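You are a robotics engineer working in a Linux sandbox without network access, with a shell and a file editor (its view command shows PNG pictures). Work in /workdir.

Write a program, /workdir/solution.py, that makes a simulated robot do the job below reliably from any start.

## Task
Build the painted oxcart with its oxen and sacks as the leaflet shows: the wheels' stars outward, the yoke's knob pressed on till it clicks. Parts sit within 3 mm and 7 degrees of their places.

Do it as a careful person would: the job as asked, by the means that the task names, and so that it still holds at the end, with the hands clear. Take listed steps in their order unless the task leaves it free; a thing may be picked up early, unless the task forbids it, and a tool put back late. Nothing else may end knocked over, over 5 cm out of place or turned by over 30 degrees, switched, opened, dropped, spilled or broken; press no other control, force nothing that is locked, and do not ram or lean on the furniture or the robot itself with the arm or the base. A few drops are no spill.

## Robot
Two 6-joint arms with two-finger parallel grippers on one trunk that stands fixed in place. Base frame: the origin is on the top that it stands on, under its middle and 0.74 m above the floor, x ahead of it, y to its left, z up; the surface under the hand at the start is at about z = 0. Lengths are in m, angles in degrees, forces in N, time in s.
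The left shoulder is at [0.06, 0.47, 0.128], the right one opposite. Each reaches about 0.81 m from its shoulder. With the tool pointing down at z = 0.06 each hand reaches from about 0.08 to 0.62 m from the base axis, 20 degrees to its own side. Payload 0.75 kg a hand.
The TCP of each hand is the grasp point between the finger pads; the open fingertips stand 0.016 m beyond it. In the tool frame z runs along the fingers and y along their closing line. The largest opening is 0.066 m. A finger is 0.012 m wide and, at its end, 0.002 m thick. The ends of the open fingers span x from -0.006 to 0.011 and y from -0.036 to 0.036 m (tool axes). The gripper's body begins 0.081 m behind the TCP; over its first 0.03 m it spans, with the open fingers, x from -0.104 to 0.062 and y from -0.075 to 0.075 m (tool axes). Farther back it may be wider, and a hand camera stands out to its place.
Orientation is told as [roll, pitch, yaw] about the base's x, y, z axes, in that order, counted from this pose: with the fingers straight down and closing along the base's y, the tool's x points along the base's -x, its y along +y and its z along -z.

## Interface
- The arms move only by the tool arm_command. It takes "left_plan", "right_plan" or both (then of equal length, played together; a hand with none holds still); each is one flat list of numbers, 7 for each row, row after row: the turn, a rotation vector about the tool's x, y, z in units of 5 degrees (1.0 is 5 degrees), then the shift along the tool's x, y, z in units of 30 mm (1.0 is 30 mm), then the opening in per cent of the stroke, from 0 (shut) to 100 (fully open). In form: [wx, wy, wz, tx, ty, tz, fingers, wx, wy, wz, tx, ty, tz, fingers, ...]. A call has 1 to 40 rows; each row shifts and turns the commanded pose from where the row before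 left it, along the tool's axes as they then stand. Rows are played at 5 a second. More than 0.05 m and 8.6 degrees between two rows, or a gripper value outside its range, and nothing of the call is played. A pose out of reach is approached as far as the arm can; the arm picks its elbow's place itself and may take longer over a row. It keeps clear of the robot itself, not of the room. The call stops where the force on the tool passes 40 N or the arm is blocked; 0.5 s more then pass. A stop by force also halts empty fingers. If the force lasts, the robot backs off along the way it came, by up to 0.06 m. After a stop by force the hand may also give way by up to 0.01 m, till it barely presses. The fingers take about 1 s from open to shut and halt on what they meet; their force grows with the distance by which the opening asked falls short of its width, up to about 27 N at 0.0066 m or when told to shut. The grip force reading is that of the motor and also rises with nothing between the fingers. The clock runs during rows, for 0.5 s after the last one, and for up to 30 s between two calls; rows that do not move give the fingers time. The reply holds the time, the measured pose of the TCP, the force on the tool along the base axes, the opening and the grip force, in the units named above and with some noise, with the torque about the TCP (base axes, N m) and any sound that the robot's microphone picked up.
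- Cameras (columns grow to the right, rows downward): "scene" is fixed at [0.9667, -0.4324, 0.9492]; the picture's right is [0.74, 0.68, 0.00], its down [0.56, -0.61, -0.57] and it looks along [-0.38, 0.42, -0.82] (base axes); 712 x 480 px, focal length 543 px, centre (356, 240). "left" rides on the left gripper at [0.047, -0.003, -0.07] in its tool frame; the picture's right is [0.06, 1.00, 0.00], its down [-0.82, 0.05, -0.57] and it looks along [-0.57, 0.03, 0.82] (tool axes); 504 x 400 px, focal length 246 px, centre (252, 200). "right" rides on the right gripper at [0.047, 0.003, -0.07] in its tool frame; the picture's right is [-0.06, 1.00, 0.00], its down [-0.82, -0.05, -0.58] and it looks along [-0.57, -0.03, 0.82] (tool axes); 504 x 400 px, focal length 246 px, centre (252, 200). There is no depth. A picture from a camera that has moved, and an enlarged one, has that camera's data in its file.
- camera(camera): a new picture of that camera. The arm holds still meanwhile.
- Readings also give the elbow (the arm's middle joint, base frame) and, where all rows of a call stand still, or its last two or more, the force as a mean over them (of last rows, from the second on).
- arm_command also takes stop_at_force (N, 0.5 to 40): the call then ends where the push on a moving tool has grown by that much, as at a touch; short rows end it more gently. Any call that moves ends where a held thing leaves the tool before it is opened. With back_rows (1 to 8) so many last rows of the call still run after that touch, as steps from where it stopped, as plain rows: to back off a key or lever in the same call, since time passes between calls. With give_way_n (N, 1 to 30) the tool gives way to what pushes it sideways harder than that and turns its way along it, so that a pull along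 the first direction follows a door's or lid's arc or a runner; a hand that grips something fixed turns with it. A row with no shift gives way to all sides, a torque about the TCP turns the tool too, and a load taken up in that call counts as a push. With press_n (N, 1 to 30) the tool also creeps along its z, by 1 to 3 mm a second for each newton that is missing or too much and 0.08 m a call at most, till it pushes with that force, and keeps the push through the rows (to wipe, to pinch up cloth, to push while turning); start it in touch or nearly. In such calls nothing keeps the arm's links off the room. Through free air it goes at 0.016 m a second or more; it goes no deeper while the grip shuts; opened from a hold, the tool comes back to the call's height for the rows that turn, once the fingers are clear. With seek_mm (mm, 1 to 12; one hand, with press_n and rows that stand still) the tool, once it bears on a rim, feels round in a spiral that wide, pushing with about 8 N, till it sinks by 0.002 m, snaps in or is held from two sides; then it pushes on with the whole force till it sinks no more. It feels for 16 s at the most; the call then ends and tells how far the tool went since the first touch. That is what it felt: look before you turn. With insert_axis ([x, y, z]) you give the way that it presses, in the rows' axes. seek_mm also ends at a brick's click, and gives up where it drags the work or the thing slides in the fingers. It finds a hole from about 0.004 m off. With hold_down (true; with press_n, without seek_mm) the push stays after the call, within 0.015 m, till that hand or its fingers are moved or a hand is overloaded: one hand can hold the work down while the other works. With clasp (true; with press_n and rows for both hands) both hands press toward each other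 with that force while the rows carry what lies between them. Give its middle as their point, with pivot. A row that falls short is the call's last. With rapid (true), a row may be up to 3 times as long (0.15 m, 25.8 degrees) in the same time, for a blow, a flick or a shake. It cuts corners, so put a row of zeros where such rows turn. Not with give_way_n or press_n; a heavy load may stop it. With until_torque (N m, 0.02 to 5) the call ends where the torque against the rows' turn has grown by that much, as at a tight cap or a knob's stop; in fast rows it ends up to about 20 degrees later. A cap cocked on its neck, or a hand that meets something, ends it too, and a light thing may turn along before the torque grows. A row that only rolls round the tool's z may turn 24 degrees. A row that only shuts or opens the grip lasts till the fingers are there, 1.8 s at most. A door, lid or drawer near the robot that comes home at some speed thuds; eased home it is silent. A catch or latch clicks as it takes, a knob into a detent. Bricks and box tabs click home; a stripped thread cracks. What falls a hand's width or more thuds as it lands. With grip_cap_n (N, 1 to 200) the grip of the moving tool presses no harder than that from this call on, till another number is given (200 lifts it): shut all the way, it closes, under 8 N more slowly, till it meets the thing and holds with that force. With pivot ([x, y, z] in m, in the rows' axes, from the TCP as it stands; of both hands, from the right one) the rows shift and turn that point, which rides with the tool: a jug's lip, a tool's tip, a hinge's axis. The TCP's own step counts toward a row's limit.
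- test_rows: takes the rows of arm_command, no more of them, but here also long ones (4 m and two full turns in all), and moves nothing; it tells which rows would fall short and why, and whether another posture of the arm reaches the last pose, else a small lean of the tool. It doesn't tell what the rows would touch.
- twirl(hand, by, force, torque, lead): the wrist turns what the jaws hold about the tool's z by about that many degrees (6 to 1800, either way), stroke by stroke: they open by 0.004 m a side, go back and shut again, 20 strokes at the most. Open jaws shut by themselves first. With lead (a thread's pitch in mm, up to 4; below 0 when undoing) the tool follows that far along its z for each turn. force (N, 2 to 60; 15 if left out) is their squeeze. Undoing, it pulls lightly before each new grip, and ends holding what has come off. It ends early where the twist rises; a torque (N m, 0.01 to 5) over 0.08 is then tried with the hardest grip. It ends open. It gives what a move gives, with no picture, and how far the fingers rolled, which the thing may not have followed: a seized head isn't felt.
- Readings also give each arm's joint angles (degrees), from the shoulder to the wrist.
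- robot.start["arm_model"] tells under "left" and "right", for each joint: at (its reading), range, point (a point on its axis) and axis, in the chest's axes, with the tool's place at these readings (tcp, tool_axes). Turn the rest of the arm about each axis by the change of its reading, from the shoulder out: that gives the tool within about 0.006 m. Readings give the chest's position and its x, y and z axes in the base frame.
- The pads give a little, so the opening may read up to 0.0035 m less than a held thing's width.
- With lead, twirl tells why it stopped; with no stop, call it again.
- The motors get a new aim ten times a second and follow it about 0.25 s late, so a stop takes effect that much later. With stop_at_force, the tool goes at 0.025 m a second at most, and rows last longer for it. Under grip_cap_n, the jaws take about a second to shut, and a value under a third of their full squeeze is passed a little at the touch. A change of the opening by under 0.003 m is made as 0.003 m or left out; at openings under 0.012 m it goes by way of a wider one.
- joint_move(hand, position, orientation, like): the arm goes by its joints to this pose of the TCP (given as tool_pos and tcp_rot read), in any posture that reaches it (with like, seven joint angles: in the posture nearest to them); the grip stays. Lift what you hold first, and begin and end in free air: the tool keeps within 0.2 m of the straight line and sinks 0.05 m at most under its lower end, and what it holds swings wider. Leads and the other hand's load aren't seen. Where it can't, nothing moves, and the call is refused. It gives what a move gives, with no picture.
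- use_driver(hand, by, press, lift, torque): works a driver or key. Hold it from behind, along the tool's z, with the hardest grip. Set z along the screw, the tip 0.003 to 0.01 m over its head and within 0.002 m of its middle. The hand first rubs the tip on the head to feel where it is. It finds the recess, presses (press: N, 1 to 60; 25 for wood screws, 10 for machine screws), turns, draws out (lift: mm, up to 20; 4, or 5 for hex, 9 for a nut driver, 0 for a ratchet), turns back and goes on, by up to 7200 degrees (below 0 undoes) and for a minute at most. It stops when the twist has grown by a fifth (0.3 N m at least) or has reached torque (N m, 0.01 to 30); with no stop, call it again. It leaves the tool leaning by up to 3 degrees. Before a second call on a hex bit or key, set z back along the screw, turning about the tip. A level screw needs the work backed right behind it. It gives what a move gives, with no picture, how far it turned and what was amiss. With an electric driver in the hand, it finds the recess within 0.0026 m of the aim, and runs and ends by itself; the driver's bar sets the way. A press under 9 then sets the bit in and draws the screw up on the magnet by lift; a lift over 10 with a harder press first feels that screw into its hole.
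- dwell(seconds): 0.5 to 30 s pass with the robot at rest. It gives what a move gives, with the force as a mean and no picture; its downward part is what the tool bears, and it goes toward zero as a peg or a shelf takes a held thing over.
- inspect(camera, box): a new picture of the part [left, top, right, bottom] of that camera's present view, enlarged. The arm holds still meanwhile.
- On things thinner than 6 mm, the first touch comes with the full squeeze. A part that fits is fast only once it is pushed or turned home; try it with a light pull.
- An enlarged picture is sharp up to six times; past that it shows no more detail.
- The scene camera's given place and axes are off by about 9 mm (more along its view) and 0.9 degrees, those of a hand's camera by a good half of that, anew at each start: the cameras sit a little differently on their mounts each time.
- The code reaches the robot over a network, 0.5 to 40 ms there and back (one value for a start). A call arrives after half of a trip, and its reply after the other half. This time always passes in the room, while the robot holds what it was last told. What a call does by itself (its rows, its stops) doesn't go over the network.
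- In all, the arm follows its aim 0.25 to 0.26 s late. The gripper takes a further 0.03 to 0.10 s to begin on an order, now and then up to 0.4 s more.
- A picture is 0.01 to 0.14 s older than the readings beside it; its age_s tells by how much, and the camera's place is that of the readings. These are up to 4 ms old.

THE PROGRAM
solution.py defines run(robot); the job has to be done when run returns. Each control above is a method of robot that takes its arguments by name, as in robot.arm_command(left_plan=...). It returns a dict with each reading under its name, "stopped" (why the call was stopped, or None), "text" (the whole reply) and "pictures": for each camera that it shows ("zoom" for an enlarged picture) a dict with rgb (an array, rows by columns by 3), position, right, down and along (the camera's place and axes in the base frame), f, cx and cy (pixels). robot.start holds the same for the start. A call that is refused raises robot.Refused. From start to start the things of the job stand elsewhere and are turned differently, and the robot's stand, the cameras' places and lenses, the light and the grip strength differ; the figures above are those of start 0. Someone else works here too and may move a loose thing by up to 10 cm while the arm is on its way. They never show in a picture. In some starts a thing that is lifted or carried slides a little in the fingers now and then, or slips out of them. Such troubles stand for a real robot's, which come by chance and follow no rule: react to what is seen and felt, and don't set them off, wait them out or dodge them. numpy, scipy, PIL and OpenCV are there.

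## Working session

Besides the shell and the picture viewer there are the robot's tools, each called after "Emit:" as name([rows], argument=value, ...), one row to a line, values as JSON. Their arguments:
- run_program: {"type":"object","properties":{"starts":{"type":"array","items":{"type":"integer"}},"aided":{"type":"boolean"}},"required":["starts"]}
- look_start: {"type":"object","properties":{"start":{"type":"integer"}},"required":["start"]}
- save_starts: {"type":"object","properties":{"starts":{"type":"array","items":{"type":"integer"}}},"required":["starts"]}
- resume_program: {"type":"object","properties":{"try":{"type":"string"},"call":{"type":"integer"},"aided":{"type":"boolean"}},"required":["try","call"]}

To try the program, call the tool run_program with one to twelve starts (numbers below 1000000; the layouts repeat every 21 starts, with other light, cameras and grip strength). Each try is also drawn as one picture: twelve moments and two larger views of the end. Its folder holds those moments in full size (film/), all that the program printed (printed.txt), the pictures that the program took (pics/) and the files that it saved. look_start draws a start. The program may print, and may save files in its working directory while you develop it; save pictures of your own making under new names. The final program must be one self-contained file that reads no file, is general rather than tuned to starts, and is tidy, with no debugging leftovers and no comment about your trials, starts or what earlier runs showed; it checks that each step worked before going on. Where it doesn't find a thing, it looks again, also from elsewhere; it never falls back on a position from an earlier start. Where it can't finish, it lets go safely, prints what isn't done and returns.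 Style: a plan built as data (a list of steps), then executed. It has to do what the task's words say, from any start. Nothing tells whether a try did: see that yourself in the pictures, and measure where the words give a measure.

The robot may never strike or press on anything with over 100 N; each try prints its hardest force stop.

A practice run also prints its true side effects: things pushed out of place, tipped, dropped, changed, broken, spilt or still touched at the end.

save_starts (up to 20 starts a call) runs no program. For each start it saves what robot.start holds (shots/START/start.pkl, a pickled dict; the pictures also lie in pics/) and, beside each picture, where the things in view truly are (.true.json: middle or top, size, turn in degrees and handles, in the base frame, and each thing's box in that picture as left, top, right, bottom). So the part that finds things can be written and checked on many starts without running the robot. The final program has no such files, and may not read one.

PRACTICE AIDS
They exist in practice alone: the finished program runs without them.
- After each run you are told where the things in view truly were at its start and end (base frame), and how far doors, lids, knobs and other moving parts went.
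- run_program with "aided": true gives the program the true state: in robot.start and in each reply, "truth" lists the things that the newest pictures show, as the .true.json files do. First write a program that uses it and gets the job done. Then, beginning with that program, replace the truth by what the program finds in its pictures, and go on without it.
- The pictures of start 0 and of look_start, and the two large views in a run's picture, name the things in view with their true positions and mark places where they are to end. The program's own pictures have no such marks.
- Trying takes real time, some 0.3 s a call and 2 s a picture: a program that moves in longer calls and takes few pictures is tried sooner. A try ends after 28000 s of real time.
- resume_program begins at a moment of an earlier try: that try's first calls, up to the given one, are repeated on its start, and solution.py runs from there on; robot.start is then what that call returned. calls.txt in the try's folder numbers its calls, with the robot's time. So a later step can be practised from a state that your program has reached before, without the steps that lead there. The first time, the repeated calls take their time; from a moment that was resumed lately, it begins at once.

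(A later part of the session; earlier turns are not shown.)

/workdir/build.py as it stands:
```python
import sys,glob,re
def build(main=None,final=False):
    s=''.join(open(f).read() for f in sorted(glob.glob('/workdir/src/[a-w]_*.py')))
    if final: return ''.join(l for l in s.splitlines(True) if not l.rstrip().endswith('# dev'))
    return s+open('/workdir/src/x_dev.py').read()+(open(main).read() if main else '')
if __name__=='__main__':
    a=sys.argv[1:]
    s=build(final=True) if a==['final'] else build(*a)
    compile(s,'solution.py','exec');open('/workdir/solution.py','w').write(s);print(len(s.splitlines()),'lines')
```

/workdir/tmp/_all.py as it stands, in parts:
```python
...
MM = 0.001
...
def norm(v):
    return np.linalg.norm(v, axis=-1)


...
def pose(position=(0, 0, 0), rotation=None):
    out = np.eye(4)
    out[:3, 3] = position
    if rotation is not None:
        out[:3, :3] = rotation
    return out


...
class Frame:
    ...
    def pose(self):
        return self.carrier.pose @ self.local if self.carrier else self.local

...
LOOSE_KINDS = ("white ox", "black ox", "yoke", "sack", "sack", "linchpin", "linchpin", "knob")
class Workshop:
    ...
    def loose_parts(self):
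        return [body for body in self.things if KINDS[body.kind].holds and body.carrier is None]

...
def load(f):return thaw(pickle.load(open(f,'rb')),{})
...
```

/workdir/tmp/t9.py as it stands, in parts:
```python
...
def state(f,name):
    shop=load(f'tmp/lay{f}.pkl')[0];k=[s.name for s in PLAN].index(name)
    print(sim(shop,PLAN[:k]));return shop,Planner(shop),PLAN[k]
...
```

Emit:
run_program(starts=[2,3,6,13,15,18,20,0,12,14,17,11], aided=true)

```text
start 2: the program ran to its end; ended at 163 s after 168 calls; force stops 0; side effects: none; picture: runs/016_start2/film.png
truly, at the start (base frame, m): oxcart bed middle [0.494, 0.015, 0.056], turned 87.0 degrees; oxcart wheel middle [0.395, -0.409, 0.061], turned -96.0 degrees; linchpin middle [0.546, -0.366, 0.025], turned -16.0 degrees; grooved stake middle [0.506, -0.358, 0.045], turned 83.0 degrees; grooved stake middle [0.513, -0.299, 0.045], turned 83.0 degrees; cart side middle [0.403, -0.336, 0.034], turned 173.0 degrees; cart gate middle [0.375, -0.232, 0.04], turned 83.0 degrees; toy coffee sack middle [0.502, -0.191, 0.044], turned 8.0 degrees; white ox middle [0.646, -0.209, 0.05], turned 176.0 degrees; oxcart wheel middle [0.416, 0.41, 0.061], turned -90.0 degrees; linchpin middle [0.486, 0.154, 0.015], turned 167.0 degrees; grooved stake middle [0.523, 0.35, 0.045], turned 92.0 degrees; grooved stake middle [0.525, 0.29, 0.045], turned 92.0 degrees; cart side middle [0.418, 0.336, 0.034], turned -178.0 degrees; cart gate middle [0.381, 0.235, 0.04], turned 92.0 degrees; toy coffee sack middle [0.655, 0.294, 0.044], turned 142.0 degrees
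truly, at the end (base frame, m): oxcart bed middle [0.494, 0.015, 0.056], turned 87.0 degrees; oxcart wheel middle [0.395, -0.409, 0.061], turned -96.0 degrees; linchpin middle [0.546, -0.366, 0.025], turned -16.0 degrees; grooved stake middle [0.506, -0.358, 0.045], turned 83.0 degrees; grooved stake middle [0.513, -0.299, 0.045], turned 83.0 degrees; cart side middle [0.403, -0.336, 0.034], turned 173.0 degrees; cart gate middle [0.375, -0.232, 0.04], turned 83.0 degrees; toy coffee sack middle [0.502, -0.191, 0.044], turned 8.0 degrees; white ox middle [0.646, -0.209, 0.05], turned 176.0 degrees; oxcart wheel middle [0.416, 0.41, 0.061], turned -90.0 degrees; linchpin middle [0.486, 0.154, 0.015], turned 167.0 degrees; grooved stake middle [0.523, 0.35, 0.045], turned 92.0 degrees; grooved stake middle [0.525, 0.29, 0.045], turned 92.0 degrees; cart side middle [0.418, 0.336, 0.034], turned -178.0 degrees; cart gate middle [0.381, 0.235, 0.04], turned 92.0 degrees; toy coffee sack middle [0.655, 0.294, 0.044], turned 142.0 degrees
lost [] 168 228

start 3: the program ran to its end; ended at 194 s after 202 calls; force stops 0; side effects: none; picture: runs/016_start3/film.png
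truly, at the start (base frame, m): oxcart bed middle [0.505, -0.018, 0.056], turned 91.0 degrees; oxcart wheel middle [0.415, -0.408, 0.061], turned -91.0 degrees; linchpin middle [0.339, -0.376, 0.015], turned 36.0 degrees; grooved stake middle [0.52, -0.345, 0.045], turned 90.0 degrees; grooved stake middle [0.52, -0.285, 0.045], turned 90.0 degrees; cart side middle [0.415, -0.335, 0.034], turned -180.0 degrees; cart gate middle [0.375, -0.235, 0.04], turned 90.0 degrees; toy coffee sack middle [0.469, -0.178, 0.044], turned 6.0 degrees; white ox middle [0.569, -0.187, 0.05], turned -130.0 degrees; oxcart wheel middle [0.434, 0.414, 0.061], turned -92.0 degrees; linchpin middle [0.451, 0.23, 0.025], turned -103.0 degrees; grooved stake middle [0.535, 0.345, 0.045], turned 87.0 degrees; grooved stake middle [0.532, 0.285, 0.045], turned 87.0 degrees; cart side middle [0.43, 0.341, 0.034], turned 177.0 degrees; cart gate middle [0.384, 0.243, 0.04], turned 87.0 degrees; toy coffee sack middle [0.612, 0.288, 0.044], turned -93.0 degrees
truly, at the end (base frame, m): oxcart bed middle [0.505, -0.018, 0.056], turned 91.0 degrees; oxcart wheel middle [0.415, -0.408, 0.061], turned -91.0 degrees; linchpin middle [0.339, -0.376, 0.015], turned 36.0 degrees; grooved stake middle [0.52, -0.345, 0.045], turned 90.0 degrees; grooved stake middle [0.52, -0.285, 0.045], turned 90.0 degrees; cart side middle [0.415, -0.335, 0.034], turned -180.0 degrees; cart gate middle [0.375, -0.235, 0.04], turned 90.0 degrees; toy coffee sack middle [0.469, -0.178, 0.044], turned 6.0 degrees; white ox middle [0.569, -0.187, 0.05], turned -130.0 degrees; oxcart wheel middle [0.434, 0.414, 0.061], turned -92.0 degrees; linchpin middle [0.451, 0.23, 0.025], turned -103.0 degrees; grooved stake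 middle [0.535, 0.345, 0.045], turned 87.0 degrees; grooved stake middle [0.532, 0.285, 0.045], turned 87.0 degrees; cart side middle [0.43, 0.341, 0.034], turned 177.0 degrees; cart gate middle [0.384, 0.243, 0.04], turned 87.0 degrees; toy coffee sack middle [0.612, 0.288, 0.044], turned -93.0 degrees
lost [] 202 257

start 6: the program ran to its end; ended at 177 s after 152 calls; force stops 0; side effects: none; picture: runs/016_start6/film.png
truly, at the start (base frame, m): oxcart bed middle [0.497, 0.018, 0.056], turned 91.0 degrees; oxcart wheel middle [0.415, -0.409, 0.061], turned -91.0 degrees; linchpin middle [0.557, -0.342, 0.025], turned 54.0 degrees; grooved stake middle [0.52, -0.345, 0.045], turned 90.0 degrees; grooved stake middle [0.52, -0.285, 0.045], turned 90.0 degrees; cart side middle [0.415, -0.335, 0.034], turned -180.0 degrees; cart gate middle [0.375, -0.235, 0.04], turned 90.0 degrees; toy coffee sack middle [0.474, -0.189, 0.044], turned 87.0 degrees; white ox middle [0.598, -0.174, 0.05], turned 143.0 degrees; oxcart wheel middle [0.436, 0.409, 0.061], turned -92.0 degrees; linchpin middle [0.65, 0.408, 0.025], turned -76.0 degrees; grooved stake middle [0.539, 0.344, 0.045], turned 89.0 degrees; grooved stake middle [0.538, 0.284, 0.045], turned 89.0 degrees; cart side middle [0.434, 0.336, 0.034], turned 179.0 degrees; cart gate middle [0.393, 0.236, 0.04], turned 89.0 degrees; toy coffee sack middle [0.594, 0.397, 0.044], turned 84.0 degrees
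truly, at the end (base frame, m): oxcart bed middle [0.497, 0.018, 0.056], turned 91.0 degrees; oxcart wheel middle [0.415, -0.409, 0.061], turned -91.0 degrees; linchpin middle [0.557, -0.342, 0.025], turned 54.0 degrees; grooved stake middle [0.52, -0.345, 0.045], turned 90.0 degrees; grooved stake middle [0.52, -0.285, 0.045], turned 90.0 degrees; cart side middle [0.415, -0.335, 0.034], turned -180.0 degrees; cart gate middle [0.375, -0.235, 0.04], turned 90.0 degrees; toy coffee sack middle [0.474, -0.189, 0.044], turned 87.0 degrees; white ox middle [0.598, -0.174, 0.05], turned 143.0 degrees; oxcart wheel middle [0.436, 0.409, 0.061], turned -92.0 degrees; linchpin middle [0.65, 0.408, 0.025], turned -76.0 degrees; grooved stake middle [0.539, 0.344, 0.045], turned 89.0 degrees; grooved stake middle [0.538, 0.284, 0.045], turned 89.0 degrees; cart side middle [0.434, 0.336, 0.034], turned 179.0 degrees; cart gate middle [0.393, 0.236, 0.04], turned 89.0 degrees; toy coffee sack middle [0.594, 0.397, 0.044], turned 84.0 degrees
lost [] 152 234

start 13: the program ran to its end; ended at 173 s after 116 calls; force stops 0; side effects: none; picture: runs/016_start13/film.png
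truly, at the start (base frame, m): oxcart bed middle [0.525, 0.039, 0.056], turned -108.0 degrees; oxcart wheel middle [0.465, -0.359, 0.061], turned -91.0 degrees; linchpin middle [0.617, -0.285, 0.025], turned -136.0 degrees; grooved stake middle [0.57, -0.295, 0.045], turned 90.0 degrees; grooved stake middle [0.57, -0.235, 0.045], turned 90.0 degrees; cart side middle [0.465, -0.285, 0.034], turned -180.0 degrees; cart gate middle [0.425, -0.185, 0.04], turned 90.0 degrees; toy coffee sack middle [0.484, -0.217, 0.044], turned -137.0 degrees; white ox middle [0.662, -0.189, 0.05], turned -87.0 degrees; oxcart wheel middle [0.465, 0.459, 0.061], turned -92.0 degrees; linchpin middle [0.481, 0.207, 0.015], turned 156.0 degrees; grooved stake middle [0.57, 0.395, 0.045], turned 90.0 degrees; grooved stake middle [0.57, 0.335, 0.045], turned 90.0 degrees; cart side middle [0.465, 0.385, 0.034], turned 180.0 degrees; cart gate middle [0.425, 0.285, 0.04], turned 90.0 degrees; toy coffee sack middle [0.64, 0.44, 0.044], turned -69.0 degrees
truly, at the end (base frame, m): oxcart bed middle [0.525, 0.039, 0.056], turned -108.0 degrees; oxcart wheel middle [0.465, -0.359, 0.061], turned -91.0 degrees; linchpin middle [0.617, -0.285, 0.025], turned -136.0 degrees; grooved stake middle [0.57, -0.295, 0.045], turned 90.0 degrees; grooved stake middle [0.57, -0.235, 0.045], turned 90.0 degrees; cart side middle [0.465, -0.285, 0.034], turned -180.0 degrees; cart gate middle [0.425, -0.185, 0.04], turned 90.0 degrees; toy coffee sack middle [0.484, -0.217, 0.044], turned -137.0 degrees; white ox middle [0.662, -0.189, 0.05], turned -87.0 degrees; oxcart wheel middle [0.465, 0.459, 0.061], turned -92.0 degrees; linchpin middle [0.481, 0.207, 0.015], turned 156.0 degrees; grooved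 stake middle [0.57, 0.395, 0.045], turned 90.0 degrees; grooved stake middle [0.57, 0.335, 0.045], turned 90.0 degrees; cart side middle [0.465, 0.385, 0.034], turned 180.0 degrees; cart gate middle [0.425, 0.285, 0.04], turned 90.0 degrees; toy coffee sack middle [0.64, 0.44, 0.044], turned -69.0 degrees
lost [] 116 188

start 15: the program ran to its end; ended at 154 s after 125 calls; force stops 0; side effects: none; picture: runs/016_start15/film.png
truly, at the start (base frame, m): oxcart bed middle [0.494, 0.006, 0.056], turned 83.0 degrees; oxcart wheel middle [0.389, -0.397, 0.061], turned -98.0 degrees; grooved stake middle [0.502, -0.348, 0.045], turned 83.0 degrees; grooved stake middle [0.509, -0.288, 0.045], turned 83.0 degrees; cart side middle [0.399, -0.324, 0.034], turned 173.0 degrees; cart gate middle [0.372, -0.22, 0.04], turned 83.0 degrees; toy coffee sack middle [0.465, -0.213, 0.044], turned 92.0 degrees; white ox middle [0.628, -0.19, 0.05], turned 39.0 degrees; oxcart wheel middle [0.443, 0.398, 0.061], turned -90.0 degrees; grooved stake middle [0.548, 0.334, 0.045], turned 90.0 degrees; grooved stake middle [0.548, 0.274, 0.045], turned 90.0 degrees; cart side middle [0.443, 0.324, 0.034], turned 180.0 degrees; cart gate middle [0.403, 0.224, 0.04], turned 90.0 degrees; toy coffee sack middle [0.575, 0.21, 0.044], turned -14.0 degrees; black ox middle [0.641, 0.349, 0.05], turned 89.0 degrees; ox yoke middle [0.586, -0.416, 0.019], turned 124.0 degrees
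truly, at the end (base frame, m): oxcart bed middle [0.494, 0.006, 0.056], turned 83.0 degrees; oxcart wheel middle [0.389, -0.397, 0.061], turned -97.0 degrees; linchpin middle [0.479, -0.306, 0.025], turned -92.0 degrees; grooved stake middle [0.502, -0.348, 0.045], turned 83.0 degrees; grooved stake middle [0.509, -0.288, 0.045], turned 83.0 degrees; cart side middle [0.399, -0.324, 0.034], turned 173.0 degrees; cart gate middle [0.372, -0.22, 0.04], turned 83.0 degrees; toy coffee sack middle [0.529, -0.235, 0.044], turned 96.0 degrees; white ox middle [0.628, -0.19, 0.05], turned 39.0 degrees; oxcart wheel middle [0.443, 0.398, 0.061], turned -90.0 degrees; linchpin middle [0.474, 0.437, 0.015], turned 43.0 degrees; grooved stake middle [0.548, 0.334, 0.045], turned 90.0 degrees; grooved stake middle [0.548, 0.274, 0.045], turned 90.0 degrees; cart side middle [0.443, 0.324, 0.034], turned 180.0 degrees; cart gate middle [0.403, 0.224, 0.04], turned 90.0 degrees; toy coffee sack middle [0.575, 0.21, 0.044], turned -14.0 degrees
lost [] 125 206

start 18: the program ran to its end; ended at 334 s after 478 calls; force stops 0; side effects: none; picture: runs/016_start18/film.png
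truly, at the start (base frame, m): oxcart bed middle [0.494, -0.004, 0.056], turned 85.0 degrees; oxcart wheel middle [0.38, -0.408, 0.061], turned -95.0 degrees; linchpin middle [0.484, -0.381, 0.025], turned -86.0 degrees; grooved stake middle [0.489, -0.351, 0.045], turned 86.0 degrees; grooved stake middle [0.493, -0.292, 0.045], turned 86.0 degrees; cart side middle [0.385, -0.335, 0.034], turned 176.0 degrees; cart gate middle [0.352, -0.232, 0.04], turned 86.0 degrees; toy coffee sack middle [0.416, -0.175, 0.044], turned 35.0 degrees; white ox middle [0.582, -0.214, 0.05], turned -63.0 degrees; oxcart wheel middle [0.408, 0.398, 0.061], turned -91.0 degrees; linchpin middle [0.566, 0.375, 0.025], turned 19.0 degrees; grooved stake middle [0.515, 0.337, 0.045], turned 92.0 degrees; grooved stake middle [0.516, 0.277, 0.045], turned 92.0 degrees; cart side middle [0.41, 0.324, 0.034], turned -178.0 degrees; cart gate middle [0.373, 0.223, 0.04], turned 92.0 degrees; toy coffee sack middle [0.618, 0.31, 0.044], turned 72.0 degrees
truly, at the end (base frame, m): oxcart bed middle [0.494, -0.004, 0.056], turned 85.0 degrees; oxcart wheel middle [0.38, -0.408, 0.061], turned -95.0 degrees; linchpin middle [0.484, -0.381, 0.025], turned -86.0 degrees; grooved stake middle [0.489, -0.351, 0.045], turned 86.0 degrees; grooved stake middle [0.493, -0.292, 0.045], turned 86.0 degrees; cart side middle [0.385, -0.335, 0.034], turned 176.0 degrees; cart gate middle [0.352, -0.232, 0.04], turned 86.0 degrees; toy coffee sack middle [0.416, -0.175, 0.044], turned 35.0 degrees; white ox middle [0.582, -0.214, 0.05], turned -63.0 degrees; oxcart wheel middle [0.408, 0.398, 0.061], turned -91.0 degrees; linchpin middle [0.566, 0.375, 0.025], turned 19.0 degrees; grooved stake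 middle [0.515, 0.337, 0.045], turned 92.0 degrees; grooved stake middle [0.516, 0.277, 0.045], turned 92.0 degrees; cart side middle [0.41, 0.324, 0.034], turned -178.0 degrees; cart gate middle [0.373, 0.223, 0.04], turned 92.0 degrees; toy coffee sack middle [0.618, 0.31, 0.044], turned 72.0 degrees
lost [] 478 495

start 20: the program ran to its end; ended at 157 s after 121 calls; force stops 0; side effects: none; picture: runs/016_start20/film.png
truly, at the start (base frame, m): oxcart bed middle [0.538, 0.01, 0.056], turned 92.0 degrees; oxcart wheel middle [0.465, -0.408, 0.061], turned -90.0 degrees; linchpin middle [0.377, -0.336, 0.015], turned 85.0 degrees; grooved stake middle [0.57, -0.345, 0.045], turned 90.0 degrees; grooved stake middle [0.57, -0.285, 0.045], turned 90.0 degrees; cart side middle [0.465, -0.335, 0.034], turned -180.0 degrees; cart gate middle [0.425, -0.235, 0.04], turned 90.0 degrees; toy coffee sack middle [0.53, -0.232, 0.044], turned -172.0 degrees; white ox middle [0.663, -0.213, 0.05], turned -49.0 degrees; oxcart wheel middle [0.474, 0.399, 0.061], turned -88.0 degrees; linchpin middle [0.523, 0.176, 0.025], turned 20.0 degrees; grooved stake middle [0.581, 0.34, 0.045], turned 92.0 degrees; grooved stake middle [0.583, 0.28, 0.045], turned 92.0 degrees; cart side middle [0.477, 0.326, 0.034], turned -178.0 degrees; cart gate middle [0.44, 0.225, 0.04], turned 92.0 degrees; toy coffee sack middle [0.498, 0.243, 0.044], turned 41.0 degrees
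truly, at the end (base frame, m): oxcart bed middle [0.538, 0.01, 0.056], turned 92.0 degrees; oxcart wheel middle [0.465, -0.408, 0.061], turned -90.0 degrees; linchpin middle [0.377, -0.336, 0.015], turned 85.0 degrees; grooved stake middle [0.57, -0.345, 0.045], turned 90.0 degrees; grooved stake middle [0.57, -0.285, 0.045], turned 90.0 degrees; cart side middle [0.465, -0.335, 0.034], turned -180.0 degrees; cart gate middle [0.425, -0.235, 0.04], turned 90.0 degrees; toy coffee sack middle [0.53, -0.232, 0.044], turned -172.0 degrees; white ox middle [0.663, -0.213, 0.05], turned -49.0 degrees; oxcart wheel middle [0.474, 0.399, 0.061], turned -88.0 degrees; linchpin middle [0.523, 0.176, 0.025], turned 20.0 degrees; grooved stake middle [0.581, 0.34, 0.045], turned 92.0 degrees; grooved stake middle [0.583, 0.28, 0.045], turned 92.0 degrees; cart side middle [0.477, 0.326, 0.034], turned -178.0 degrees; cart gate middle [0.44, 0.225, 0.04], turned 92.0 degrees; toy coffee sack middle [0.498, 0.243, 0.044], turned 41.0 degrees
lost [] 121 189

start 0: the program ran to its end; ended at 174 s after 152 calls; force stops 0; side effects: none; picture: runs/016_start0/film.png
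truly, at the start (base frame, m): oxcart bed middle [0.479, 0.026, 0.056], turned 89.0 degrees; oxcart wheel middle [0.415, -0.359, 0.061], turned -89.0 degrees; linchpin middle [0.392, -0.241, 0.025], turned 144.0 degrees; grooved stake middle [0.52, -0.295, 0.045], turned 90.0 degrees; grooved stake middle [0.52, -0.235, 0.045], turned 90.0 degrees; cart side middle [0.415, -0.285, 0.034], turned -180.0 degrees; cart gate middle [0.375, -0.185, 0.04], turned 90.0 degrees; toy coffee sack middle [0.535, -0.181, 0.044], turned 7.0 degrees; white ox middle [0.651, -0.147, 0.05], turned 1.0 degrees; oxcart wheel middle [0.427, 0.467, 0.061], turned -91.0 degrees; linchpin middle [0.413, 0.316, 0.025], turned 91.0 degrees; grooved stake middle [0.528, 0.398, 0.045], turned 87.0 degrees; grooved stake middle [0.525, 0.338, 0.045], turned 87.0 degrees; cart side middle [0.423, 0.394, 0.034], turned 177.0 degrees; cart gate middle [0.377, 0.296, 0.04], turned 87.0 degrees; toy coffee sack middle [0.417, 0.157, 0.023], turned -178.0 degrees
truly, at the end (base frame, m): oxcart bed middle [0.479, 0.026, 0.056], turned 89.0 degrees; oxcart wheel middle [0.415, -0.359, 0.061], turned -89.0 degrees; linchpin middle [0.392, -0.241, 0.025], turned 144.0 degrees; grooved stake middle [0.52, -0.295, 0.045], turned 90.0 degrees; grooved stake middle [0.52, -0.235, 0.045], turned 90.0 degrees; cart side middle [0.415, -0.285, 0.034], turned -180.0 degrees; cart gate middle [0.375, -0.185, 0.04], turned 90.0 degrees; toy coffee sack middle [0.535, -0.181, 0.044], turned 7.0 degrees; white ox middle [0.651, -0.147, 0.05], turned 1.0 degrees; oxcart wheel middle [0.427, 0.467, 0.061], turned -91.0 degrees; linchpin middle [0.413, 0.316, 0.025], turned 91.0 degrees; grooved stake middle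 [0.528, 0.398, 0.045], turned 87.0 degrees; grooved stake middle [0.525, 0.338, 0.045], turned 87.0 degrees; cart side middle [0.423, 0.394, 0.034], turned 177.0 degrees; cart gate middle [0.377, 0.296, 0.04], turned 87.0 degrees; toy coffee sack middle [0.417, 0.157, 0.023], turned -178.0 degrees
lost [] 152 228

start 12: the program ran to its end; ended at 150 s after 122 calls; force stops 0; side effects: none; picture: runs/016_start12/film.png
truly, at the start (base frame, m): oxcart bed middle [0.498, 0.082, 0.056], turned 92.0 degrees; oxcart wheel middle [0.391, -0.352, 0.061], turned -95.0 degrees; linchpin middle [0.496, -0.356, 0.027], turned 86.0 degrees; grooved stake middle [0.501, -0.296, 0.045], turned 86.0 degrees; grooved stake middle [0.505, -0.237, 0.045], turned 86.0 degrees; cart side middle [0.397, -0.279, 0.034], turned 176.0 degrees; cart gate middle [0.364, -0.176, 0.04], turned 86.0 degrees; toy coffee sack middle [0.445, -0.202, 0.044], turned 72.0 degrees; white ox middle [0.583, -0.137, 0.05], turned -9.0 degrees; oxcart wheel middle [0.387, 0.455, 0.061], turned -76.0 degrees; linchpin middle [0.585, 0.499, 0.025], turned -118.0 degrees; grooved stake middle [0.504, 0.419, 0.045], turned 104.0 degrees; grooved stake middle [0.518, 0.361, 0.045], turned 104.0 degrees; cart side middle [0.404, 0.384, 0.034], turned -166.0 degrees; cart gate middle [0.389, 0.277, 0.04], turned 104.0 degrees; toy coffee sack middle [0.532, 0.192, 0.025], turned -56.0 degrees
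truly, at the end (base frame, m): oxcart bed middle [0.498, 0.082, 0.056], turned 92.0 degrees; oxcart wheel middle [0.391, -0.352, 0.061], turned -95.0 degrees; linchpin middle [0.496, -0.356, 0.027], turned 86.0 degrees; grooved stake middle [0.501, -0.296, 0.045], turned 86.0 degrees; grooved stake middle [0.505, -0.237, 0.045], turned 86.0 degrees; cart side middle [0.397, -0.279, 0.034], turned 176.0 degrees; cart gate middle [0.364, -0.176, 0.04], turned 86.0 degrees; toy coffee sack middle [0.445, -0.202, 0.044], turned 72.0 degrees; white ox middle [0.583, -0.137, 0.05], turned -9.0 degrees; oxcart wheel middle [0.387, 0.455, 0.061], turned -76.0 degrees; linchpin middle [0.585, 0.499, 0.025], turned -118.0 degrees; grooved stake middle [0.504, 0.419, 0.045], turned 104.0 degrees; grooved stake middle [0.518, 0.361, 0.045], turned 104.0 degrees; cart side middle [0.404, 0.384, 0.034], turned -166.0 degrees; cart gate middle [0.389, 0.277, 0.04], turned 104.0 degrees; toy coffee sack middle [0.532, 0.192, 0.025], turned -56.0 degrees
lost [] 122 187

start 14: the program ran to its end; ended at 167 s after 116 calls; force stops 0; side effects: none; picture: runs/016_start14/film.png
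truly, at the start (base frame, m): oxcart bed middle [0.471, -0.019, 0.056], turned -79.0 degrees; oxcart wheel middle [0.402, -0.409, 0.061], turned -93.0 degrees; linchpin middle [0.558, -0.393, 0.025], turned -52.0 degrees; grooved stake middle [0.508, -0.347, 0.045], turned 89.0 degrees; grooved stake middle [0.508, -0.287, 0.045], turned 89.0 degrees; cart side middle [0.403, -0.335, 0.034], turned 179.0 degrees; cart gate middle [0.364, -0.235, 0.04], turned 89.0 degrees; toy coffee sack middle [0.439, -0.231, 0.044], turned 89.0 degrees; white ox middle [0.55, -0.198, 0.05], turned -82.0 degrees; oxcart wheel middle [0.412, 0.414, 0.061], turned -88.0 degrees; linchpin middle [0.402, 0.259, 0.025], turned -109.0 degrees; grooved stake middle [0.518, 0.352, 0.045], turned 91.0 degrees; grooved stake middle [0.518, 0.292, 0.045], turned 91.0 degrees; cart side middle [0.413, 0.341, 0.034], turned -179.0 degrees; cart gate middle [0.374, 0.24, 0.04], turned 91.0 degrees; toy coffee sack middle [0.478, 0.243, 0.044], turned 84.0 degrees
truly, at the end (base frame, m): oxcart bed middle [0.471, -0.019, 0.056], turned -79.0 degrees; oxcart wheel middle [0.402, -0.409, 0.061], turned -93.0 degrees; linchpin middle [0.558, -0.393, 0.025], turned -52.0 degrees; grooved stake middle [0.508, -0.347, 0.045], turned 89.0 degrees; grooved stake middle [0.508, -0.287, 0.045], turned 89.0 degrees; cart side middle [0.403, -0.335, 0.034], turned 179.0 degrees; cart gate middle [0.364, -0.235, 0.04], turned 89.0 degrees; toy coffee sack middle [0.439, -0.231, 0.044], turned 89.0 degrees; white ox middle [0.55, -0.198, 0.05], turned -82.0 degrees; oxcart wheel middle [0.412, 0.414, 0.061], turned -88.0 degrees; linchpin middle [0.402, 0.259, 0.025], turned -109.0 degrees; grooved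 stake middle [0.518, 0.352, 0.045], turned 91.0 degrees; grooved stake middle [0.518, 0.292, 0.045], turned 91.0 degrees; cart side middle [0.413, 0.341, 0.034], turned -179.0 degrees; cart gate middle [0.374, 0.24, 0.04], turned 91.0 degrees; toy coffee sack middle [0.478, 0.243, 0.044], turned 84.0 degrees
lost [] 116 188

start 17: the program ran to its end; ended at 146 s after 115 calls; force stops 0; side effects: none; picture: runs/016_start17/film.png
truly, at the start (base frame, m): oxcart bed middle [0.503, 0.015, 0.056], turned 93.0 degrees; oxcart wheel middle [0.415, -0.409, 0.061], turned -92.0 degrees; linchpin middle [0.328, -0.315, 0.015], turned 62.0 degrees; grooved stake middle [0.52, -0.345, 0.045], turned 90.0 degrees; grooved stake middle [0.52, -0.285, 0.045], turned 90.0 degrees; cart side middle [0.415, -0.335, 0.034], turned -180.0 degrees; cart gate middle [0.375, -0.235, 0.04], turned 90.0 degrees; toy coffee sack middle [0.431, -0.271, 0.044], turned -161.0 degrees; white ox middle [0.613, -0.242, 0.05], turned 134.0 degrees; oxcart wheel middle [0.422, 0.415, 0.061], turned -90.0 degrees; linchpin middle [0.518, 0.38, 0.025], turned 91.0 degrees; grooved stake middle [0.526, 0.349, 0.045], turned 89.0 degrees; grooved stake middle [0.524, 0.289, 0.045], turned 89.0 degrees; cart side middle [0.42, 0.342, 0.034], turned 179.0 degrees; cart gate middle [0.378, 0.243, 0.04], turned 89.0 degrees; toy coffee sack middle [0.467, 0.175, 0.044], turned -109.0 degrees
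truly, at the end (base frame, m): oxcart bed middle [0.503, 0.015, 0.056], turned 93.0 degrees; oxcart wheel middle [0.415, -0.409, 0.061], turned -92.0 degrees; linchpin middle [0.328, -0.315, 0.015], turned 62.0 degrees; grooved stake middle [0.52, -0.345, 0.045], turned 90.0 degrees; grooved stake middle [0.52, -0.285, 0.045], turned 90.0 degrees; cart side middle [0.415, -0.335, 0.034], turned -180.0 degrees; cart gate middle [0.375, -0.235, 0.04], turned 90.0 degrees; toy coffee sack middle [0.431, -0.271, 0.044], turned -161.0 degrees; white ox middle [0.613, -0.242, 0.05], turned 134.0 degrees; oxcart wheel middle [0.422, 0.415, 0.061], turned -90.0 degrees; linchpin middle [0.518, 0.38, 0.025], turned 91.0 degrees; grooved stake middle [0.526, 0.349, 0.045], turned 89.0 degrees; grooved stake middle [0.524, 0.289, 0.045], turned 89.0 degrees; cart side middle [0.42, 0.342, 0.034], turned 179.0 degrees; cart gate middle [0.378, 0.243, 0.04], turned 89.0 degrees; toy coffee sack middle [0.467, 0.175, 0.044], turned -109.0 degrees
lost [] 115 174

start 11: the program ran to its end; ended at 163 s after 116 calls; force stops 0; side effects: none; picture: runs/016_start11/film.png
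truly, at the start (base frame, m): oxcart bed middle [0.553, 0.109, 0.056], turned 92.0 degrees; oxcart wheel middle [0.465, -0.309, 0.061], turned -90.0 degrees; linchpin middle [0.386, -0.221, 0.015], turned 179.0 degrees; grooved stake middle [0.57, -0.245, 0.045], turned 90.0 degrees; grooved stake middle [0.57, -0.185, 0.045], turned 90.0 degrees; cart side middle [0.465, -0.235, 0.034], turned -180.0 degrees; cart gate middle [0.425, -0.135, 0.04], turned 90.0 degrees; toy coffee sack middle [0.566, -0.07, 0.044], turned 127.0 degrees; white ox middle [0.689, -0.103, 0.05], turned 178.0 degrees; oxcart wheel middle [0.473, 0.488, 0.061], turned -86.0 degrees; linchpin middle [0.468, 0.317, 0.025], turned -99.0 degrees; grooved stake middle [0.581, 0.43, 0.045], turned 93.0 degrees; grooved stake middle [0.584, 0.37, 0.045], turned 93.0 degrees; cart side middle [0.477, 0.415, 0.034], turned -177.0 degrees; cart gate middle [0.442, 0.313, 0.04], turned 93.0 degrees; toy coffee sack middle [0.494, 0.25, 0.044], turned -89.0 degrees
truly, at the end (base frame, m): oxcart bed middle [0.553, 0.109, 0.056], turned 92.0 degrees; oxcart wheel middle [0.465, -0.309, 0.061], turned -90.0 degrees; linchpin middle [0.386, -0.221, 0.015], turned 179.0 degrees; grooved stake middle [0.57, -0.245, 0.045], turned 90.0 degrees; grooved stake middle [0.57, -0.185, 0.045], turned 90.0 degrees; cart side middle [0.465, -0.235, 0.034], turned -180.0 degrees; cart gate middle [0.425, -0.135, 0.04], turned 90.0 degrees; toy coffee sack middle [0.566, -0.07, 0.044], turned 127.0 degrees; white ox middle [0.689, -0.103, 0.05], turned 178.0 degrees; oxcart wheel middle [0.473, 0.488, 0.061], turned -86.0 degrees; linchpin middle [0.468, 0.317, 0.025], turned -99.0 degrees; grooved stake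 middle [0.581, 0.43, 0.045], turned 93.0 degrees; grooved stake middle [0.584, 0.37, 0.045], turned 93.0 degrees; cart side middle [0.477, 0.415, 0.034], turned -177.0 degrees; cart gate middle [0.442, 0.313, 0.04], turned 93.0 degrees; toy coffee sack middle [0.494, 0.25, 0.044], turned -89.0 degrees
lost [] 116 188
```

```bash
cd /workdir && ls tmp/*.py | tr '\n' ' '; cat > tmp/chk.py <<'E'
from L import *
import glob,re
K={'oxcart wheel':'wheel','linchpin':'linchpin','grooved stake':'stake','cart side':'side','cart gate':'gate','toy coffee sack':'sack','white ox':'white ox','black ox':'black ox','ox yoke':'yoke'}
for d in sorted(glob.glob(f'runs/{sys.argv[1]}_start*'),key=lambda s:int(s.split('start')[1])):
    shop,pic,truth=load(d+'/state.pkl');o=''
    for t in truth:
        k=K.get(t['name'])
        if not k:continue
        c=[b for b in shop.things if b.kind==k]
        if not c:o+=f' {k}:none';continue
        e=min(norm(b.middle-t['middle']) for b in c)/MM
        if e>3:o+=f' {k}:{e:.0f}'
    txt=open(d+'/out.txt').read()
    print(d.split('_')[1],o,'| lying',[b.kind for b in shop.loose_parts() if b.kind in LOOSE_KINDS and b.pose[2,2]<.9],'lost',re.findall(r'! lost (.*)',txt))
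E
./py tmp/chk.py 016
```

```text
tmp/_all.py tmp/acc.py tmp/ba.py tmp/c1.py tmp/c2.py tmp/c_fit.py tmp/d1.py tmp/e1.py tmp/e2.py tmp/e3.py tmp/e4.py tmp/e5.py tmp/e6.py tmp/e7.py tmp/e8.py tmp/e9.py tmp/ed1.py tmp/f1.py tmp/f2.py tmp/f3.py tmp/fin.py tmp/fix.py tmp/g1.py tmp/g2.py tmp/g3.py tmp/g4.py tmp/g5.py tmp/h1.py tmp/h2.py tmp/k1.py tmp/k2.py tmp/m.py tmp/mount.py tmp/paint.py tmp/pshapes.py tmp/q.py tmp/q2.py tmp/r1.py tmp/r2.py tmp/r3.py tmp/shapefit.py tmp/t1.py tmp/t10.py tmp/t11.py tmp/t12.py tmp/t13.py tmp/t2.py tmp/t3.py tmp/t4.py tmp/t5.py tmp/t6.py tmp/t7.py tmp/t8.py tmp/t9.py Traceback (most recent call last):
  File "/workdir/tmp/chk.py", line 11, in <module>
    e=min(norm(b.middle-t['middle']) for b in c)/MM
      ~~~^^^^^^^^^^^^^^^^^^^^^^^^^^^^^^^^^^^^^^^
  File "/workdir/tmp/chk.py", line 11, in <genexpr>
    e=min(norm(b.middle-t['middle']) for b in c)/MM
                        ~^^^^^^^^^^
KeyError: 'middle'
```

```bash
cd /workdir && cat tmp/fin.py; ./py -c "
from L import *
print(load('runs/016_start2/state.pkl')[2][:2])"
```

```text
import sys;sys.path.insert(0,'tmp')
from acc import *
for d in sorted(glob.glob(f'runs/{int(sys.argv[1]):03d}_*')):
    shop,pic,tr=load(d+'/end.pkl')[:3]
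    if not tr:continue
    B=flat_pose(*tr[0]['centre'][:2],0,yaw_of(shop.bed.pose));o=[]
    for st in PLAN:
        if st.kind in NAMES:
            g=carry(st.place,SHAPES[st.kind].middle)
            c=[((carry(inv(B),t['centre'])-g)*1000,t['tilt']) for t in tr if t['name']==NAMES[st.kind]]
            e,t=min(c,key=lambda x:norm(x[0]));t=abs(t-90) if t>45 and st.kind=='wheel' else t
            if norm(e)>20:o.append(st.name+' -')
            elif norm(e)>1.7 or t>3:o.append(f'{st.name} {e.round(1)} {t}')
    print(d[5:],'; '.join(o))
[{'name': 'oxcart bed', 'centre': [0.494, 0.015, 0.056], 'size': [0.18, 0.31, 0.111], 'yaw': 87.0, 'tilt': 0, 'foot_top_z': [0.0, 0.111]}, {'name': 'oxcart wheel', 'centre': [0.395, -0.409, 0.061], 'size': [0.102, 0.102, 0.017], 'yaw': -96.0, 'tilt': 90, 'foot_top_z': [0.01, 0.112]}]
```

```bash
cd /workdir && sed -i "s/t\['middle'\]/t['centre']/" tmp/chk.py && ./py tmp/chk.py 016; cat src/e_find.py
```

```text
start0  linchpin:4 sack:3 linchpin:5 | lying ['sack'] lost ['black ox']
start2  wheel:12 linchpin:11 stake:11 stake:11 side:11 gate:11 sack:11 white ox:12 wheel:10 linchpin:8 stake:11 stake:11 side:10 gate:10 sack:10 | lying ['knob'] lost ['sack', 'black ox']
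start3  wheel:24 linchpin:25 stake:21 stake:20 side:22 gate:21 sack:20 white ox:19 wheel:15 linchpin:18 stake:15 stake:15 side:16 gate:17 sack:13 | lying ['black ox'] lost ['black ox']
start6  wheel:14 linchpin:13 stake:13 stake:12 side:13 gate:13 sack:12 white ox:12 wheel:11 linchpin:9 stake:10 stake:10 side:10 gate:12 sack:9 | lying [] lost []
start11  wheel:17 linchpin:15 stake:16 stake:16 side:17 gate:16 sack:15 white ox:16 wheel:13 linchpin:10 stake:13 stake:13 side:13 gate:14 sack:13 | lying [] lost []
start12  wheel:4 linchpin:5 stake:4 stake:5 side:4 gate:4 sack:4 white ox:4 wheel:5 linchpin:4 stake:4 stake:4 side:5 gate:5 sack:4 | lying ['sack', 'knob'] lost []
start13  wheel:21 linchpin:20 stake:21 stake:20 side:21 gate:20 sack:20 white ox:20 wheel:16 linchpin:18 stake:17 stake:17 side:17 gate:17 sack:15 | lying [] lost []
start14  wheel:15 linchpin:13 stake:12 stake:12 side:14 gate:13 sack:12 white ox:10 wheel:12 linchpin:10 stake:10 stake:9 side:12 gate:11 sack:9 | lying ['knob'] lost []
start15  wheel:9 linchpin:8 stake:9 stake:10 side:10 gate:12 sack:11 white ox:12 wheel:22 linchpin:21 stake:21 stake:20 side:21 gate:19 sack:18 | lying [] lost ['linchpin']
start17  wheel:6 linchpin:7 stake:6 stake:6 side:6 gate:6 sack:6 white ox:5 wheel:5 linchpin:6 stake:5 stake:5 side:6 gate:5 sack:6 | lying ['knob'] lost []
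start18  wheel:10 linchpin:10 stake:10 stake:10 side:9 gate:12 sack:13 white ox:11 wheel:399 linchpin:20 stake:627 stake:572 side:447 gate:443 sack:18 | lying ['black ox'] lost ['side', 'gate', 'wheel', 'stake', 'stake', 'black ox', 'knob', 'linchpin', 'linchpin', 'black ox', 'knob', 'black ox', 'knob', 'linchpin']
start20  wheel:33 linchpin:30 stake:32 stake:31 side:32 gate:30 sack:31 white ox:575 wheel:21 linchpin:24 stake:22 stake:23 side:22 gate:23 sack:23 | lying ['white ox'] lost ['white ox']


# ---------------------------------------------------------------- finding things

TABLE = np.array([[0.24, -0.62], [0.78, 0.66]])


def shrunk(picture, scale):
    size = np.maximum((picture.size * min(scale, 1)).round().astype(int), 8)
    scale = size / picture.size
    cx, cy = (picture.centre + 0.5) * scale
    rgb = cv2.resize(picture.rgb, tuple(size.tolist()), interpolation=cv2.INTER_AREA)
    return Picture({"rgb": rgb, "f": picture.f * scale.mean(), "cx": cx, "cy": cy}, picture.eye)


def drawn(picture, bodies, low, high):
    """The paints and depths that the bodies would show in this part of the picture."""
    grid = np.stack(np.meshgrid(np.arange(low[0], high[0]), np.arange(low[1], high[1])), -1)
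    depth, _, paint, _ = picture.cast(grid.reshape(-1, 2), bodies)
    return paint.reshape(grid.shape[:2]), depth.reshape(grid.shape[:2])


def claimed(known, paint):
    """Where the things that are already known may account for this paint."""
    return ndimage.binary_dilation(np.isin(known, [paint, "pattern", "star", "page", "finger", "robot"]))


class Evidence:
    """For each pixel of a shrunk picture, how much it speaks for each paint of a body."""

    def __init__(self, picture, body, others, pixels=24):
        depth = picture.project(body.middle)[1]
        self.body, self.picture = body, shrunk(picture, pixels * depth / (picture.f * body.shape.radius))
        known, known_depth = drawn(self.picture, others, (0, 0), self.picture.size)
        self.hidden = known_depth < depth - body.shape.radius / 2
        feature, self.maps = features(self.picture.rgb), {}
        for paint in set(body.shape.paints) & set(PAINTS) - {"hole"}:
            like = likeness(feature, paint)
            weight = np.log((like + 0.1) / (max(like.mean(), 0.2) + 0.1))
            weight = np.where(claimed(known, paint), np.minimum(weight, 0), weight) * ~self.hidden
            self.maps[paint] = weight.astype(np.float32)

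    def best_shift(self, place, span):
        """Slide the body's image by up to span pixels: summed evidence, its mean and the shift."""
        trial = Body(self.body.kind, place)
        corners = self.picture.project(carry(place, trial.shape.points))[0]
        corners = np.clip(corners, -span - 2, self.picture.size + span + 2)
        low, high = np.floor(corners.min(0)).astype(int), np.ceil(corners.max(0)).astype(int) + 1
        paints = drawn(self.picture, [trial], low, high)[0]
        window = np.float32([[1, 0, span - low[0]], [0, 1, span - low[1]]])
        size = tuple((high - low + 2 * span).tolist())
        total = sum(cv2.matchTemplate(cv2.warpAffine(weight, window, size), np.float32(paints == paint), cv2.TM_CCORR)
                    for paint, weight in self.maps.items())
        _, score, _, at = cv2.minMaxLoc(total)
        free = cv2.warpAffine(np.float32(~self.hidden), window, size)[at[1]:, at[0]:][:len(paints), :paints.shape[1]]
        return score, score / (5 + (np.isin(paints, list(self.maps)) * free).sum()), np.array(at) - span

    def slide(self, place, span):
        """The pose slid level to where its image fits best, and the evidence for it."""
        score, _, shift = self.best_shift(place, span)
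        middle, origin = carry(place, self.body.shape.middle), self.picture.eye.pose[:3, 3]
        ray = self.picture.rays(self.picture.project(middle)[0] + shift)
        return score, shifted(place, origin + ray * (middle[2] - origin[2]) / ray[2] - middle)


def floor_height(points, floors):
    """Height of the table, tray, plate or deck under each point."""
    height = np.zeros(np.shape(points)[:-1])
    for body in floors:
        local = carry(inv(body.pose), points)[..., :2]
        for low, high in zip(body.shape.lows, body.shape.highs):
            if (high - low)[:2].min() > 0.08:
                over = ((local > low[:2]) & (local < high[:2])).all(-1) & (points[..., 2] > high[2])
                height = np.maximum(height, over * high[2])
    return height


def rest_rotations(kind, step):
    """Each way that a kind of thing may lie, at each heading that looks different."""
    for number, down in enumerate(KINDS[kind].rests):
        lying = Rotation.align_vectors([-EZ], [unit(down)])[0].as_matrix()
        fold = KINDS[kind].fold if abs(down[2]) == 1 else 1
        for yaw in np.arange(0, 360 / fold, step) if fold else [0]:
            yield number, rot(EZ * yaw * DEG) @ lying


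def resting_on_ray(shape, rotation, origin, ray, floors):
    """The pose of a thing that lies on some floor with its middle on this ray."""
    half = (rotation @ shape.middle)[2] - (shape.points @ rotation[2]).min()
    for level in (DECK_TOP, PLATE_TOP, FELT_TOP, 0):
        middle = origin + ray * (level * MM + half - origin[2]) / ray[2]
        if floor_height(middle, floors) > (level - 1) * MM:
            break
    return pose(middle - rotation @ shape.middle, rotation)


def commonness(rgb, region):
    """For each pixel, how many pixels of the region have nearly its colour."""
    light = np.log(rgb + 16.0)
    tone = np.stack([light[..., 1] / 0.15, (light[..., 0] - light[..., 1]) / 0.06 + 48,
                     (light[..., 1] - light[..., 2]) / 0.08 + 48], -1).astype(int) @ [10000, 100, 1]
    return np.bincount(tone[region], minlength=tone.max() + 1)[tone]


def likely_spots(picture, body, others, count):
    """Points over the table where patches of the body's telling paint are left unexplained."""
    paint, origin = KINDS[body.kind].paint, picture.eye.pose[:3, 3]
    known = drawn(picture, others, (0, 0), picture.size)[0]
    rays = picture.rays(np.stack(np.meshgrid(*map(np.arange, picture.size)), -1))
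    height = min(body.shape.middle[2], 0.04) + FELT_TOP * MM
    depth = (height - origin[2]) / np.minimum(rays[..., 2], -0.05)
    spots = origin + rays * depth[..., None]
    inside = ((spots[..., :2] > TABLE[0]) & (spots[..., :2] < TABLE[1])).all(-1)
    if not inside.any():
        return
    size = min(body.shape.radius, 0.12) * picture.f / np.median(depth[inside])
    like = likeness(features(picture.rgb), paint) * (inside & ~claimed(known, paint))
    like = like / (1 + commonness(picture.rgb, inside) / size ** 2)
    like = cv2.GaussianBlur(np.float32(like), None, max(size / 4, 1.0))
    for _ in range(count):
        _, peak, _, at = cv2.minMaxLoc(like)
        if peak < 0.04:
            return
        yield spots[at[1], at[0]]
        cv2.circle(like, at, int(size) + 3, 0, -1)


def identify(pictures, body, spot, others, floors):
    """Try each way that the body may lie near a spot; returns how well the best fits the pictures, and its pose."""
    picture, origin = pictures[0], pictures[0].eye.pose[:3, 3]
    trials = [(rest, resting_on_ray(body.shape, rotation, origin, spot - origin, floors))
              for rest, rotation in rest_rotations(body.kind, 12)]
    trial = Body(body.kind, trials[0][1])
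    evidence = Evidence(picture, trial, others)
    ranked = sorted(((*evidence.slide(place, 26), rest) for rest, place in trials), key=lambda t: -t[0])
    chosen, results = [], [(0.0, 0.0, None)]
    for score, place, rest in ranked:
        rivals = [other for other, other_rest in chosen if other_rest == rest]
        if score > 0.6 * ranked[0][0] > 0 and len(rivals) < 4 and all(
                mismatch(body.kind, place, other)[1] > 40 * DEG for other in rivals):
            chosen.append((place, rest))
    reach = np.clip(body.shape.radius / MM / 8, 2, 16)
    for place, _ in chosen[:8]:
        place = evidence.slide(place, 4)[1]
        trial.pose = resting_on_ray(body.shape, place[:3, :3], origin, carry(place, body.shape.middle) - origin, floors)
        lean, sights = 6 if floors else 1, [(each, trial) for each in pictures]
        for scale in (1, 0.7, 0.4):
            agree = fit(sights, {trial: spread(lean, lean, 15, 20, 20, 3)}, others,
                        (reach * scale, reach * scale * 0.6)).share([trial])
        score, mean, _ = evidence.best_shift(trial.pose, 0)
        results.append((score * agree, agree * min(mean, 0.8) / 0.8, trial.pose))
    return max(results, key=lambda t: t[0])[1:]
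```

```bash
cd /workdir && cat > tmp/chk.py <<'E'
from L import *
import glob,re
K={'oxcart wheel':'wheel','linchpin':'linchpin','grooved stake':'stake','cart side':'side','cart gate':'gate','toy coffee sack':'sack','white ox':'white ox','black ox':'black ox','ox yoke':'yoke'}
for d in sorted(glob.glob(f'runs/{sys.argv[1]}_start*'),key=lambda s:int(s.split('start')[1])):
    shop,pic,truth=load(d+'/state.pkl');o='';P=[]
    for t in truth:
        k=K.get(t['name'])
        if not k:continue
        c=[b.middle for b in shop.things if b.kind==k]
        if not c:o+=f' {k}:none';continue
        P.append((k,min(c,key=lambda m:norm(m-t['centre'])),np.array(t['centre'])))
    A,Bb=np.array([p[1] for p in P]),np.array([p[2] for p in P]);g=norm(A-Bb)<.045
    Rr=Rotation.align_vectors(Bb[g]-Bb[g].mean(0),A[g]-A[g].mean(0))[0]
    E=norm(Rr.apply(A-A[g].mean(0))+Bb[g].mean(0)-Bb)/MM
    o+=''.join(f' {p[0]}:{e:.0f}' for p,e in zip(P,E) if e>3.5)
    txt=open(d+'/out.txt').read()
    print(d.split('_')[1],o,'| lying',[b.kind for b in shop.loose_parts() if b.kind in LOOSE_KINDS and b.pose[2,2]<.9],'lost',re.findall(r'! lost (.*)',txt))
E
./py tmp/chk.py 016; for s in 0 2 3 20; do echo == $s; grep -E "spot|confirm|lost" runs/016_start$s/out.txt | sed 's/^\[[0-9]* [0-9]*\] //' | tr '\n' ';' | cut -c1-1500; echo; done
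```

```text
start0  linchpin:4 linchpin:4 | lying ['sack'] lost ['black ox']
start2  linchpin:4 | lying ['knob'] lost ['sack', 'black ox']
start3  | lying ['black ox'] lost ['black ox']
start6  | lying [] lost []
start11  linchpin:4 | lying [] lost []
start12  | lying ['sack', 'knob'] lost []
start13  | lying [] lost []
start14  | lying ['knob'] lost []
start15  | lying [] lost ['linchpin']
start17  | lying ['knob'] lost []
start18  side:4 sack:4 wheel:402 linchpin:20 stake:630 stake:568 side:450 gate:447 sack:14 | lying ['black ox'] lost ['side', 'gate', 'wheel', 'stake', 'stake', 'black ox', 'knob', 'linchpin', 'linchpin', 'black ox', 'knob', 'black ox', 'knob', 'linchpin']
start20  white ox:560 | lying ['white ox'] lost ['white ox']
== 0
spot bed scene 0.82;spot left tray scene 0.6;spot right tray scene 0.69;spot leaflet scene 0.97;spot white ox scene 0.85;spot black ox scene 0.86;spot yoke scene 0.91;spot sack scene 0.6;spot sack scene 0.58;spot linchpin scene 0.8;spot linchpin scene 0.86;spot knob scene 0.84;spot yoke right 0.88;confirmed yoke [1.05 0.67];spot linchpin right 0.71;confirmed linchpin [5.4  9.89];spot sack right 0.44;confirmed sack [3.58 1.91];spot white ox right 0.73;confirmed white ox [7.86 0.75];spot sack left 0.37;confirmed sack [2.79 1.36];spot black ox left 0.09;! lost black ox;spot linchpin left 0.53;confirmed linchpin [5.21 0.86];spot knob left 0.81;confirmed knob [2.61 1.68];spot black ox left 0.11;spot black ox right 0.04;spot black ox left 0.72;

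== 2
spot bed scene 0.52;spot left tray scene 0.54;spot right tray scene 0.46;spot leaflet scene 0.98;spot white ox scene 0.74;spot black ox scene 0.79;spot yoke scene 0.92;spot sack scene 0.54;spot sack scene 0.46;spot linchpin scene 0.93;spot linchpin scene 0.89;spot knob scene 0.94;spot yoke right 0.9;confirmed yoke [1.3  0.21];spot linchpin right 0.82;confirmed linchpin [3.07 6.82];spot white ox right 0.59;confirmed white ox [2.85 0.99];spot sack right 0.27;! lost sack;spot linchpin left 0.67;confirmed linchpin [2.49 1.13];spot black ox left 0.29;! lost black ox;spot sack left 0.55;confirmed sack [0.74 0.83];spot knob left 0.77;confirmed knob [2.91 9.93];spot sack left 0.01;spot black ox left 0.66;spot sack right 0.47;

== 3
spot bed scene 0.61;spot left tray scene 0.66;spot right tray scene 0.53;spot leaflet scene 0.97;spot white ox scene 0.89;spot black ox scene 0.57;spot yoke scene 0.94;spot sack scene 0.63;spot sack scene 0.55;spot linchpin scene 0.94;spot linchpin scene 0.0;spot knob scene 0.87;spot yoke right 0.92;confirmed yoke [1.5  0.46];spot white ox right 0.67;confirmed white ox [2.85 0.22];spot sack right 0.68;confirmed sack [1.43 0.53];spot black ox left 0.3;! lost black ox;spot linchpin left 0.56;confirmed linchpin [2.64 5.9 ];spot sack left 0.6;confirmed sack [3.34 0.06];spot knob left 0.78;confirmed knob [4.73 3.03];spot linchpin left 0.04;spot black ox left 0.08;spot linchpin right 0.36;spot black ox right 0.06;spot black ox left 0.19;spot black ox right 0.13;spot black ox left 0.75;

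== 20
spot bed scene 0.63;spot left tray scene 0.62;spot right tray scene 0.55;spot leaflet scene 0.98;spot white ox scene 0.89;spot black ox scene 0.89;spot yoke scene 0.93;spot sack scene 0.72;spot sack scene 0.81;spot linchpin scene 0.95;spot linchpin scene 0.91;spot knob scene 0.95;spot yoke right 0.86;confirmed yoke [1.29 0.3 ];spot linchpin right 0.95;confirmed linchpin [3.28 3.54];spot sack right 0.67;confirmed sack [2.7  0.35];spot white ox right 0.11;! lost white ox;spot linchpin left 0.94;confirmed linchpin [1.47 2.57];spot sack left 0.63;confirmed sack [2.26 0.28];spot knob left 0.77;confirmed knob [0.98 1.41];spot black ox left 0.69;confirmed black ox [2.14 0.22];spot white ox left 0.59;
```

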